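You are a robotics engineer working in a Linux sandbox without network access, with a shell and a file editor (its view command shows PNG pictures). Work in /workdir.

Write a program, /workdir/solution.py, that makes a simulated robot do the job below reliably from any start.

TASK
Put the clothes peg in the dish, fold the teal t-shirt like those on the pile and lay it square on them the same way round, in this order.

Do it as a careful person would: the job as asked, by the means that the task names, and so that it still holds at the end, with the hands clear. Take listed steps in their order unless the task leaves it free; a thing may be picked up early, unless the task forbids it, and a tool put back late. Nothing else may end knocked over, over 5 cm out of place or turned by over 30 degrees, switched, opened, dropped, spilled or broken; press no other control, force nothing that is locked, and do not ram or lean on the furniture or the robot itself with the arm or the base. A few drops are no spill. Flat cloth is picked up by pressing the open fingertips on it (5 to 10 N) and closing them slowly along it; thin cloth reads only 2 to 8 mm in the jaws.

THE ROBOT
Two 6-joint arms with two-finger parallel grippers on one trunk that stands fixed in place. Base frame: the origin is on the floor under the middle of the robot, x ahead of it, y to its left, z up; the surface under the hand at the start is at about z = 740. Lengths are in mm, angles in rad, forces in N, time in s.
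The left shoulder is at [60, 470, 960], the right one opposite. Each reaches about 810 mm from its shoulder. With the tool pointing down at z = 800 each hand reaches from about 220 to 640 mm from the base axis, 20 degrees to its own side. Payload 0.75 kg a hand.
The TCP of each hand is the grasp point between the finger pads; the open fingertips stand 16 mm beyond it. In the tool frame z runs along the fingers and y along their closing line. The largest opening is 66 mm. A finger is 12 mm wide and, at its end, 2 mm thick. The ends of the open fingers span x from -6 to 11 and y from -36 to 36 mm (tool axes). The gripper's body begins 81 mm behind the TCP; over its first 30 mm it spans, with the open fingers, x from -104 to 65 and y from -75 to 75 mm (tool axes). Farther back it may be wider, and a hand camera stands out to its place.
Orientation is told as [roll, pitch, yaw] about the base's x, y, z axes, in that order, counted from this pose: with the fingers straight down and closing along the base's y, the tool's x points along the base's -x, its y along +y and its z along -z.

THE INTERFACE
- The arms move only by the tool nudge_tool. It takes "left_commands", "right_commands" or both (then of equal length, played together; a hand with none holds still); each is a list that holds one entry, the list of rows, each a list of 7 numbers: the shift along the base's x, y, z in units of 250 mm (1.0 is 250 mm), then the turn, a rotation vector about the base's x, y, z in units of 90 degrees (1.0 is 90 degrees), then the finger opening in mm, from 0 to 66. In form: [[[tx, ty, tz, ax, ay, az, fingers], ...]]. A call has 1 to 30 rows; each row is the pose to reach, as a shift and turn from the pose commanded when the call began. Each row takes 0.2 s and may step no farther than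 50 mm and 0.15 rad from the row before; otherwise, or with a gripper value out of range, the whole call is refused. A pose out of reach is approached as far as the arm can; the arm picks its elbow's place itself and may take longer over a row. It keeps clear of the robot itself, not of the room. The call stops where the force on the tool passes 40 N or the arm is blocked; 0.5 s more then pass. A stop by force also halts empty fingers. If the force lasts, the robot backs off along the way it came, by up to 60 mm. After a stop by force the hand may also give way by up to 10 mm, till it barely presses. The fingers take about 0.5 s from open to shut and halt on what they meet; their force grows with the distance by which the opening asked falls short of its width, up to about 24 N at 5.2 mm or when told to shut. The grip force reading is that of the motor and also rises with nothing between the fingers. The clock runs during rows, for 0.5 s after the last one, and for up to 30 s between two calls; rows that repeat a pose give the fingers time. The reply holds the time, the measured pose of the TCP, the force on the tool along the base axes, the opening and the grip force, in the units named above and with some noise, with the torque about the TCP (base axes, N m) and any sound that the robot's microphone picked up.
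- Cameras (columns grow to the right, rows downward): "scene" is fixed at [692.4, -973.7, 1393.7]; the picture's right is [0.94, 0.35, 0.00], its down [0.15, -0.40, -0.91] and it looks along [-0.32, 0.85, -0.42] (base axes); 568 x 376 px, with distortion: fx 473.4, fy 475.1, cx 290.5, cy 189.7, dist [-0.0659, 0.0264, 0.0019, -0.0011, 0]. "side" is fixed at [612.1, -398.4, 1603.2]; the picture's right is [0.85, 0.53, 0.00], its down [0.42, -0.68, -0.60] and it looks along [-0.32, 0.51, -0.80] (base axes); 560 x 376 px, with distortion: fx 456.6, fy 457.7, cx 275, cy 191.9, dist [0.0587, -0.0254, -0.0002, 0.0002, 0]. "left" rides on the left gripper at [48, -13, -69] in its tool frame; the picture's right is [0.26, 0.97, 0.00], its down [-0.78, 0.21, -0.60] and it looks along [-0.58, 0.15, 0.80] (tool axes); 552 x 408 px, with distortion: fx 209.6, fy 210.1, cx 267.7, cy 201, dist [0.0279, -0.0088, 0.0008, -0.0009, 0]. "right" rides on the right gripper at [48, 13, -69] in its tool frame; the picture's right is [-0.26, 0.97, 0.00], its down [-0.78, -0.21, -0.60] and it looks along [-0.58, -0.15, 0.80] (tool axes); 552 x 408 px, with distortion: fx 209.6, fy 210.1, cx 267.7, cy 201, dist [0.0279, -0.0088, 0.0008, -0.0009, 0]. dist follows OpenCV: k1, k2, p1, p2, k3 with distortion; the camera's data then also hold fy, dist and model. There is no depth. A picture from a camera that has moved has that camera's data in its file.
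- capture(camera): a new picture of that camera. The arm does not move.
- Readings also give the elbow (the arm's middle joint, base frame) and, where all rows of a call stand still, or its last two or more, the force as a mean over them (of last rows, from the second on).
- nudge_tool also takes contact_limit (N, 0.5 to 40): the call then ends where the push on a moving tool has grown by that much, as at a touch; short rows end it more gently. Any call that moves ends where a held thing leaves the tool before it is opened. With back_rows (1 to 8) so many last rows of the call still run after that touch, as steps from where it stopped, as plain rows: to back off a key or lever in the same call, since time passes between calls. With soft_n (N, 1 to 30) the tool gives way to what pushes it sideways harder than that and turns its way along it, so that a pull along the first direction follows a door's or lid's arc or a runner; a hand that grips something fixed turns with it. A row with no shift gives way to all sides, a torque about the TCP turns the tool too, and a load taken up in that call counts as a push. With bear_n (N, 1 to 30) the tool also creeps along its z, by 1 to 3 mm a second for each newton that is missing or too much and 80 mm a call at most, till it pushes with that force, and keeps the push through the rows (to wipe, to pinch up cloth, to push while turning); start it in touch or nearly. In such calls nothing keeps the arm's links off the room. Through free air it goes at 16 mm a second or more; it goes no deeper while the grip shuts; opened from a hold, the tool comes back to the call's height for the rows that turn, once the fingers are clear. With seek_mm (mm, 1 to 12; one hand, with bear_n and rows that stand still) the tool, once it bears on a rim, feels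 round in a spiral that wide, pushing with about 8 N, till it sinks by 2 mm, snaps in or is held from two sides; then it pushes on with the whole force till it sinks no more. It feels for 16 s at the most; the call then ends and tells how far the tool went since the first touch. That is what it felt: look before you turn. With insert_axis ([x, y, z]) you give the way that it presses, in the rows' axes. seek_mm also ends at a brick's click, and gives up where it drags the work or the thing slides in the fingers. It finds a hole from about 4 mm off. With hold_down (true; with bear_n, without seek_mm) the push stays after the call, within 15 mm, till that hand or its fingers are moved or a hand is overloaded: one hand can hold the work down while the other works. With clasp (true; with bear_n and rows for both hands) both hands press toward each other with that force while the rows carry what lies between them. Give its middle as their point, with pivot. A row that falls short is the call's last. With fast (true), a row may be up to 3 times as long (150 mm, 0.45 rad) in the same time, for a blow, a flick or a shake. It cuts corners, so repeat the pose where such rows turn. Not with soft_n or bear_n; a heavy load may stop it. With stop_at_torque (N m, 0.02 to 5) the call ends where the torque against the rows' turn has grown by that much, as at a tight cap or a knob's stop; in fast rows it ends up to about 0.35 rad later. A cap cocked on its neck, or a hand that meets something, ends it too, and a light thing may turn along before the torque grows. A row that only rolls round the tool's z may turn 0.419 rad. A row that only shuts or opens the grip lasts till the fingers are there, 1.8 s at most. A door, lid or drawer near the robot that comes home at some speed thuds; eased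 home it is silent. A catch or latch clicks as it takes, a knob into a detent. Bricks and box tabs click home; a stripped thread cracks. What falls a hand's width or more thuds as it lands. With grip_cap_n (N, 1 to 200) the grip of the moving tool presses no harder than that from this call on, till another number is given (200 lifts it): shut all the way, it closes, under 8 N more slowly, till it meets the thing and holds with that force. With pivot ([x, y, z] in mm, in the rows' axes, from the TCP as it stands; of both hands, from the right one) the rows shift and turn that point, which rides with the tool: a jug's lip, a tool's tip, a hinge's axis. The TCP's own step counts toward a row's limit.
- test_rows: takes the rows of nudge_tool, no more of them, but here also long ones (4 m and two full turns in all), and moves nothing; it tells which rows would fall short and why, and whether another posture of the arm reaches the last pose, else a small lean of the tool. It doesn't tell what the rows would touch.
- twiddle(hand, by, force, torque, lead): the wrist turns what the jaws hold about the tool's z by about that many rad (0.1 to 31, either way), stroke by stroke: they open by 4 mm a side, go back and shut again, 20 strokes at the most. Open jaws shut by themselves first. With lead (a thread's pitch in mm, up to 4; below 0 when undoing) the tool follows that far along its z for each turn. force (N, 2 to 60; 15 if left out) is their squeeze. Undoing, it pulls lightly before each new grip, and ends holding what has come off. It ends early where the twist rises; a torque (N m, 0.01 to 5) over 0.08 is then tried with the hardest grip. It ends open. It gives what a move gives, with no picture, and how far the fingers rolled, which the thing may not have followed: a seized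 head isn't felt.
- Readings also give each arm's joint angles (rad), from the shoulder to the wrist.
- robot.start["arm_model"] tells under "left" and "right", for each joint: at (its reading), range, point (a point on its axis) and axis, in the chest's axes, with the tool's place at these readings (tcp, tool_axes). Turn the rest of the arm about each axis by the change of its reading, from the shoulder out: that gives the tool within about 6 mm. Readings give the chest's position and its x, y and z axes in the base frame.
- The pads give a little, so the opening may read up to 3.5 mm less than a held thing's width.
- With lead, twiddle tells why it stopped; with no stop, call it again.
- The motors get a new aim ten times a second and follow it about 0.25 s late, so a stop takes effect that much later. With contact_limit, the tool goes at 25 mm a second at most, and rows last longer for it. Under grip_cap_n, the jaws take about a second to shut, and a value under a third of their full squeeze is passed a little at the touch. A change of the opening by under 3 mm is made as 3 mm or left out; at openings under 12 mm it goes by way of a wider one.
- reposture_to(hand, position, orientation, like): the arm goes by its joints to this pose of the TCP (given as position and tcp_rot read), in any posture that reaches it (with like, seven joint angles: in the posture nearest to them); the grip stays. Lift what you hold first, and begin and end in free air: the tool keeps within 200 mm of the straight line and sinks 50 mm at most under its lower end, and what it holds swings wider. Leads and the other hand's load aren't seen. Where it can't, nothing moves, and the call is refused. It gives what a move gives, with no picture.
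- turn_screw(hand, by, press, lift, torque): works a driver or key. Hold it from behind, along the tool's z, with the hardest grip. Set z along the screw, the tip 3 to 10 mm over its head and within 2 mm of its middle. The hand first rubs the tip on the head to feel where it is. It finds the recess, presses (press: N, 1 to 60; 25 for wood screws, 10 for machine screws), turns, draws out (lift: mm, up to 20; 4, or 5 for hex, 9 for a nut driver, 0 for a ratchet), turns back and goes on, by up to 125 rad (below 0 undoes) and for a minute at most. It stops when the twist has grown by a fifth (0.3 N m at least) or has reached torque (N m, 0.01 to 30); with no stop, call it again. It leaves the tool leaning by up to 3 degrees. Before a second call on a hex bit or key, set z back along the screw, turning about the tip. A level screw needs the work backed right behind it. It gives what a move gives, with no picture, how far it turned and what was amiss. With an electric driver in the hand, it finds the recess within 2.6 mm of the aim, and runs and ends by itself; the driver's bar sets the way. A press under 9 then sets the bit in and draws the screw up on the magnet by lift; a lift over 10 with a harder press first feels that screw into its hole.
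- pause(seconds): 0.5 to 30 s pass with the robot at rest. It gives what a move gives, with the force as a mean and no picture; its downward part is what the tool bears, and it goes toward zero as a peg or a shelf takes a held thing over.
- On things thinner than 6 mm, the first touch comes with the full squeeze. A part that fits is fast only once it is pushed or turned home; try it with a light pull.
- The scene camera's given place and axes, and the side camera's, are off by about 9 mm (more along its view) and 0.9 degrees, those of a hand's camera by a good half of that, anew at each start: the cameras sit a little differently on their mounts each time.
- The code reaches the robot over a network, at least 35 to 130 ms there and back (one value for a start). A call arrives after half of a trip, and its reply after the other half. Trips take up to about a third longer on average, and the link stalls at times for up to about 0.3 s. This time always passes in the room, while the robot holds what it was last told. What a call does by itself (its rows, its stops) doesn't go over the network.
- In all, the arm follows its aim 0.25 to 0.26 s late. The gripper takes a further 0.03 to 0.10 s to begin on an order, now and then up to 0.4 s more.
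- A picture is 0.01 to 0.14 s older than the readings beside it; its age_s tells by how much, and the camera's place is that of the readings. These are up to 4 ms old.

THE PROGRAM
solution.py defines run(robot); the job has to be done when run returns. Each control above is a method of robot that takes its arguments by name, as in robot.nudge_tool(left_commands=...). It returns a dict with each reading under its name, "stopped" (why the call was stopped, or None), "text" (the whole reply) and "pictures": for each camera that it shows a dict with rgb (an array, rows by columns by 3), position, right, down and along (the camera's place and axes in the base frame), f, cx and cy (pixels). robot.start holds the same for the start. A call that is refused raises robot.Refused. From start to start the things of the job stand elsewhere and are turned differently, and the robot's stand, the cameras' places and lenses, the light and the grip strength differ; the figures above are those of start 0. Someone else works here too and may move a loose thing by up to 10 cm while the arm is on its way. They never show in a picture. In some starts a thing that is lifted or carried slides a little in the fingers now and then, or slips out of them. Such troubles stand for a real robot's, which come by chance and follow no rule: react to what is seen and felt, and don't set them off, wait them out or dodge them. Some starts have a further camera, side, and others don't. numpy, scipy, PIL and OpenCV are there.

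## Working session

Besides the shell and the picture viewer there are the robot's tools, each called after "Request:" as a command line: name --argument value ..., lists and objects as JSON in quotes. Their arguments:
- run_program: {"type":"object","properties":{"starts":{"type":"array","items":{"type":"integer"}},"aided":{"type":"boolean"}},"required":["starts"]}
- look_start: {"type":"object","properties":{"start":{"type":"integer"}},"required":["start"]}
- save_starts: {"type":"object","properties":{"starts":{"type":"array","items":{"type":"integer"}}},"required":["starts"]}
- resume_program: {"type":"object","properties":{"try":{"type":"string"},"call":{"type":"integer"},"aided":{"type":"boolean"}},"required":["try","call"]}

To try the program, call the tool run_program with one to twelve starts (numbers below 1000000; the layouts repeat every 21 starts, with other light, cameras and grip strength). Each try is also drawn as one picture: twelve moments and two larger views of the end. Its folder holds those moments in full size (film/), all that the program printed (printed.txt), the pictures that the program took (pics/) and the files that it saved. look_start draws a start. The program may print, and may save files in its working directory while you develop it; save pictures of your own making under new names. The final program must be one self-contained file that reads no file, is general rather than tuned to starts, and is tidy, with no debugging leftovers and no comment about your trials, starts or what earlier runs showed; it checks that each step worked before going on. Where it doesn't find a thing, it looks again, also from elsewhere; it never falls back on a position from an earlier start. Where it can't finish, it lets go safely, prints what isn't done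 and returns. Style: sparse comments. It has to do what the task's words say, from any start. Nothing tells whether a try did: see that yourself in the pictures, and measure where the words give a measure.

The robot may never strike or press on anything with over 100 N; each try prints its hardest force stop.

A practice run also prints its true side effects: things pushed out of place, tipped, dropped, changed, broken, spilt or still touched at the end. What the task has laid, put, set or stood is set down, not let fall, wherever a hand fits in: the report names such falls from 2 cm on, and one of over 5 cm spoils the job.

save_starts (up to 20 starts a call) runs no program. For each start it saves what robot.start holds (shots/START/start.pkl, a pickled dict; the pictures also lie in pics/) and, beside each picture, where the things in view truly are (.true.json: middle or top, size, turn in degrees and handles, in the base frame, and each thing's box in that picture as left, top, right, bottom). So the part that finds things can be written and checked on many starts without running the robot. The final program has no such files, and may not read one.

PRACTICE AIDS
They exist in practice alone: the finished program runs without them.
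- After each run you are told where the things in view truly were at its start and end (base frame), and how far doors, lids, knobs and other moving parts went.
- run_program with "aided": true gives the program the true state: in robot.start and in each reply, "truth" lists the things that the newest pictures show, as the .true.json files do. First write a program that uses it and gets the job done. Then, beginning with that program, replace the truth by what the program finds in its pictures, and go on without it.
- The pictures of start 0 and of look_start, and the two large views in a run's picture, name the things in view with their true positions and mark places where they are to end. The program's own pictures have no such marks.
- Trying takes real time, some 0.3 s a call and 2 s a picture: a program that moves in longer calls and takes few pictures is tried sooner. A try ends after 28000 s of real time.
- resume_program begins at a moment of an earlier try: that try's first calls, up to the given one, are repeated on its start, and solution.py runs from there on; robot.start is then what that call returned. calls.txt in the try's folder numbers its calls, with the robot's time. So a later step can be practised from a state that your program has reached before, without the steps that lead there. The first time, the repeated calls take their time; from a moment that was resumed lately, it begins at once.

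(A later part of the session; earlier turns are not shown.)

View /workdir/v/m.png

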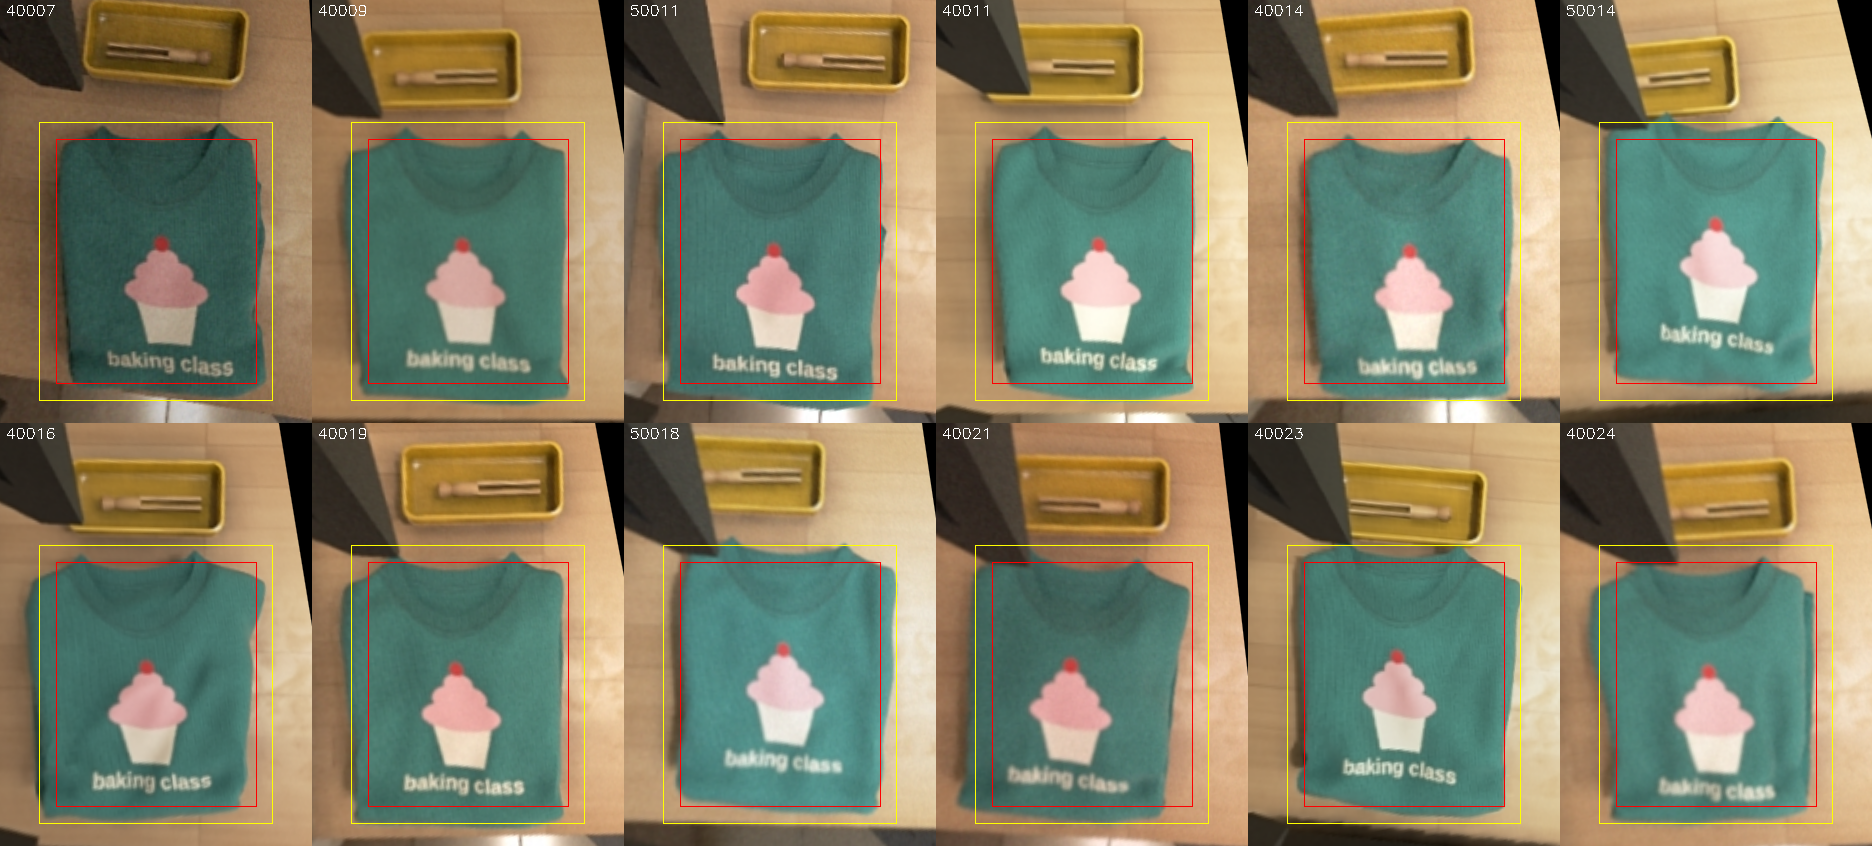

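```bash
cd /workdir && cmp solution.py runs/054_start40024/solution.py && cmp solution.py runs/053_start40005/solution.py && echo "same as tested"; python3 lint.py; grep -nE '^(import|from) |open\(|dev\.|truth' solution.py
```

```text
same as tested
unused top run
undefined set()
long []
['print(f"Not done: {what} ({trouble}).")']
2:import re
4:import cv2
5:import numpy as np
6:from scipy.optimize import least_squares, minimize
7:from scipy.spatial.transform import Rotation
```

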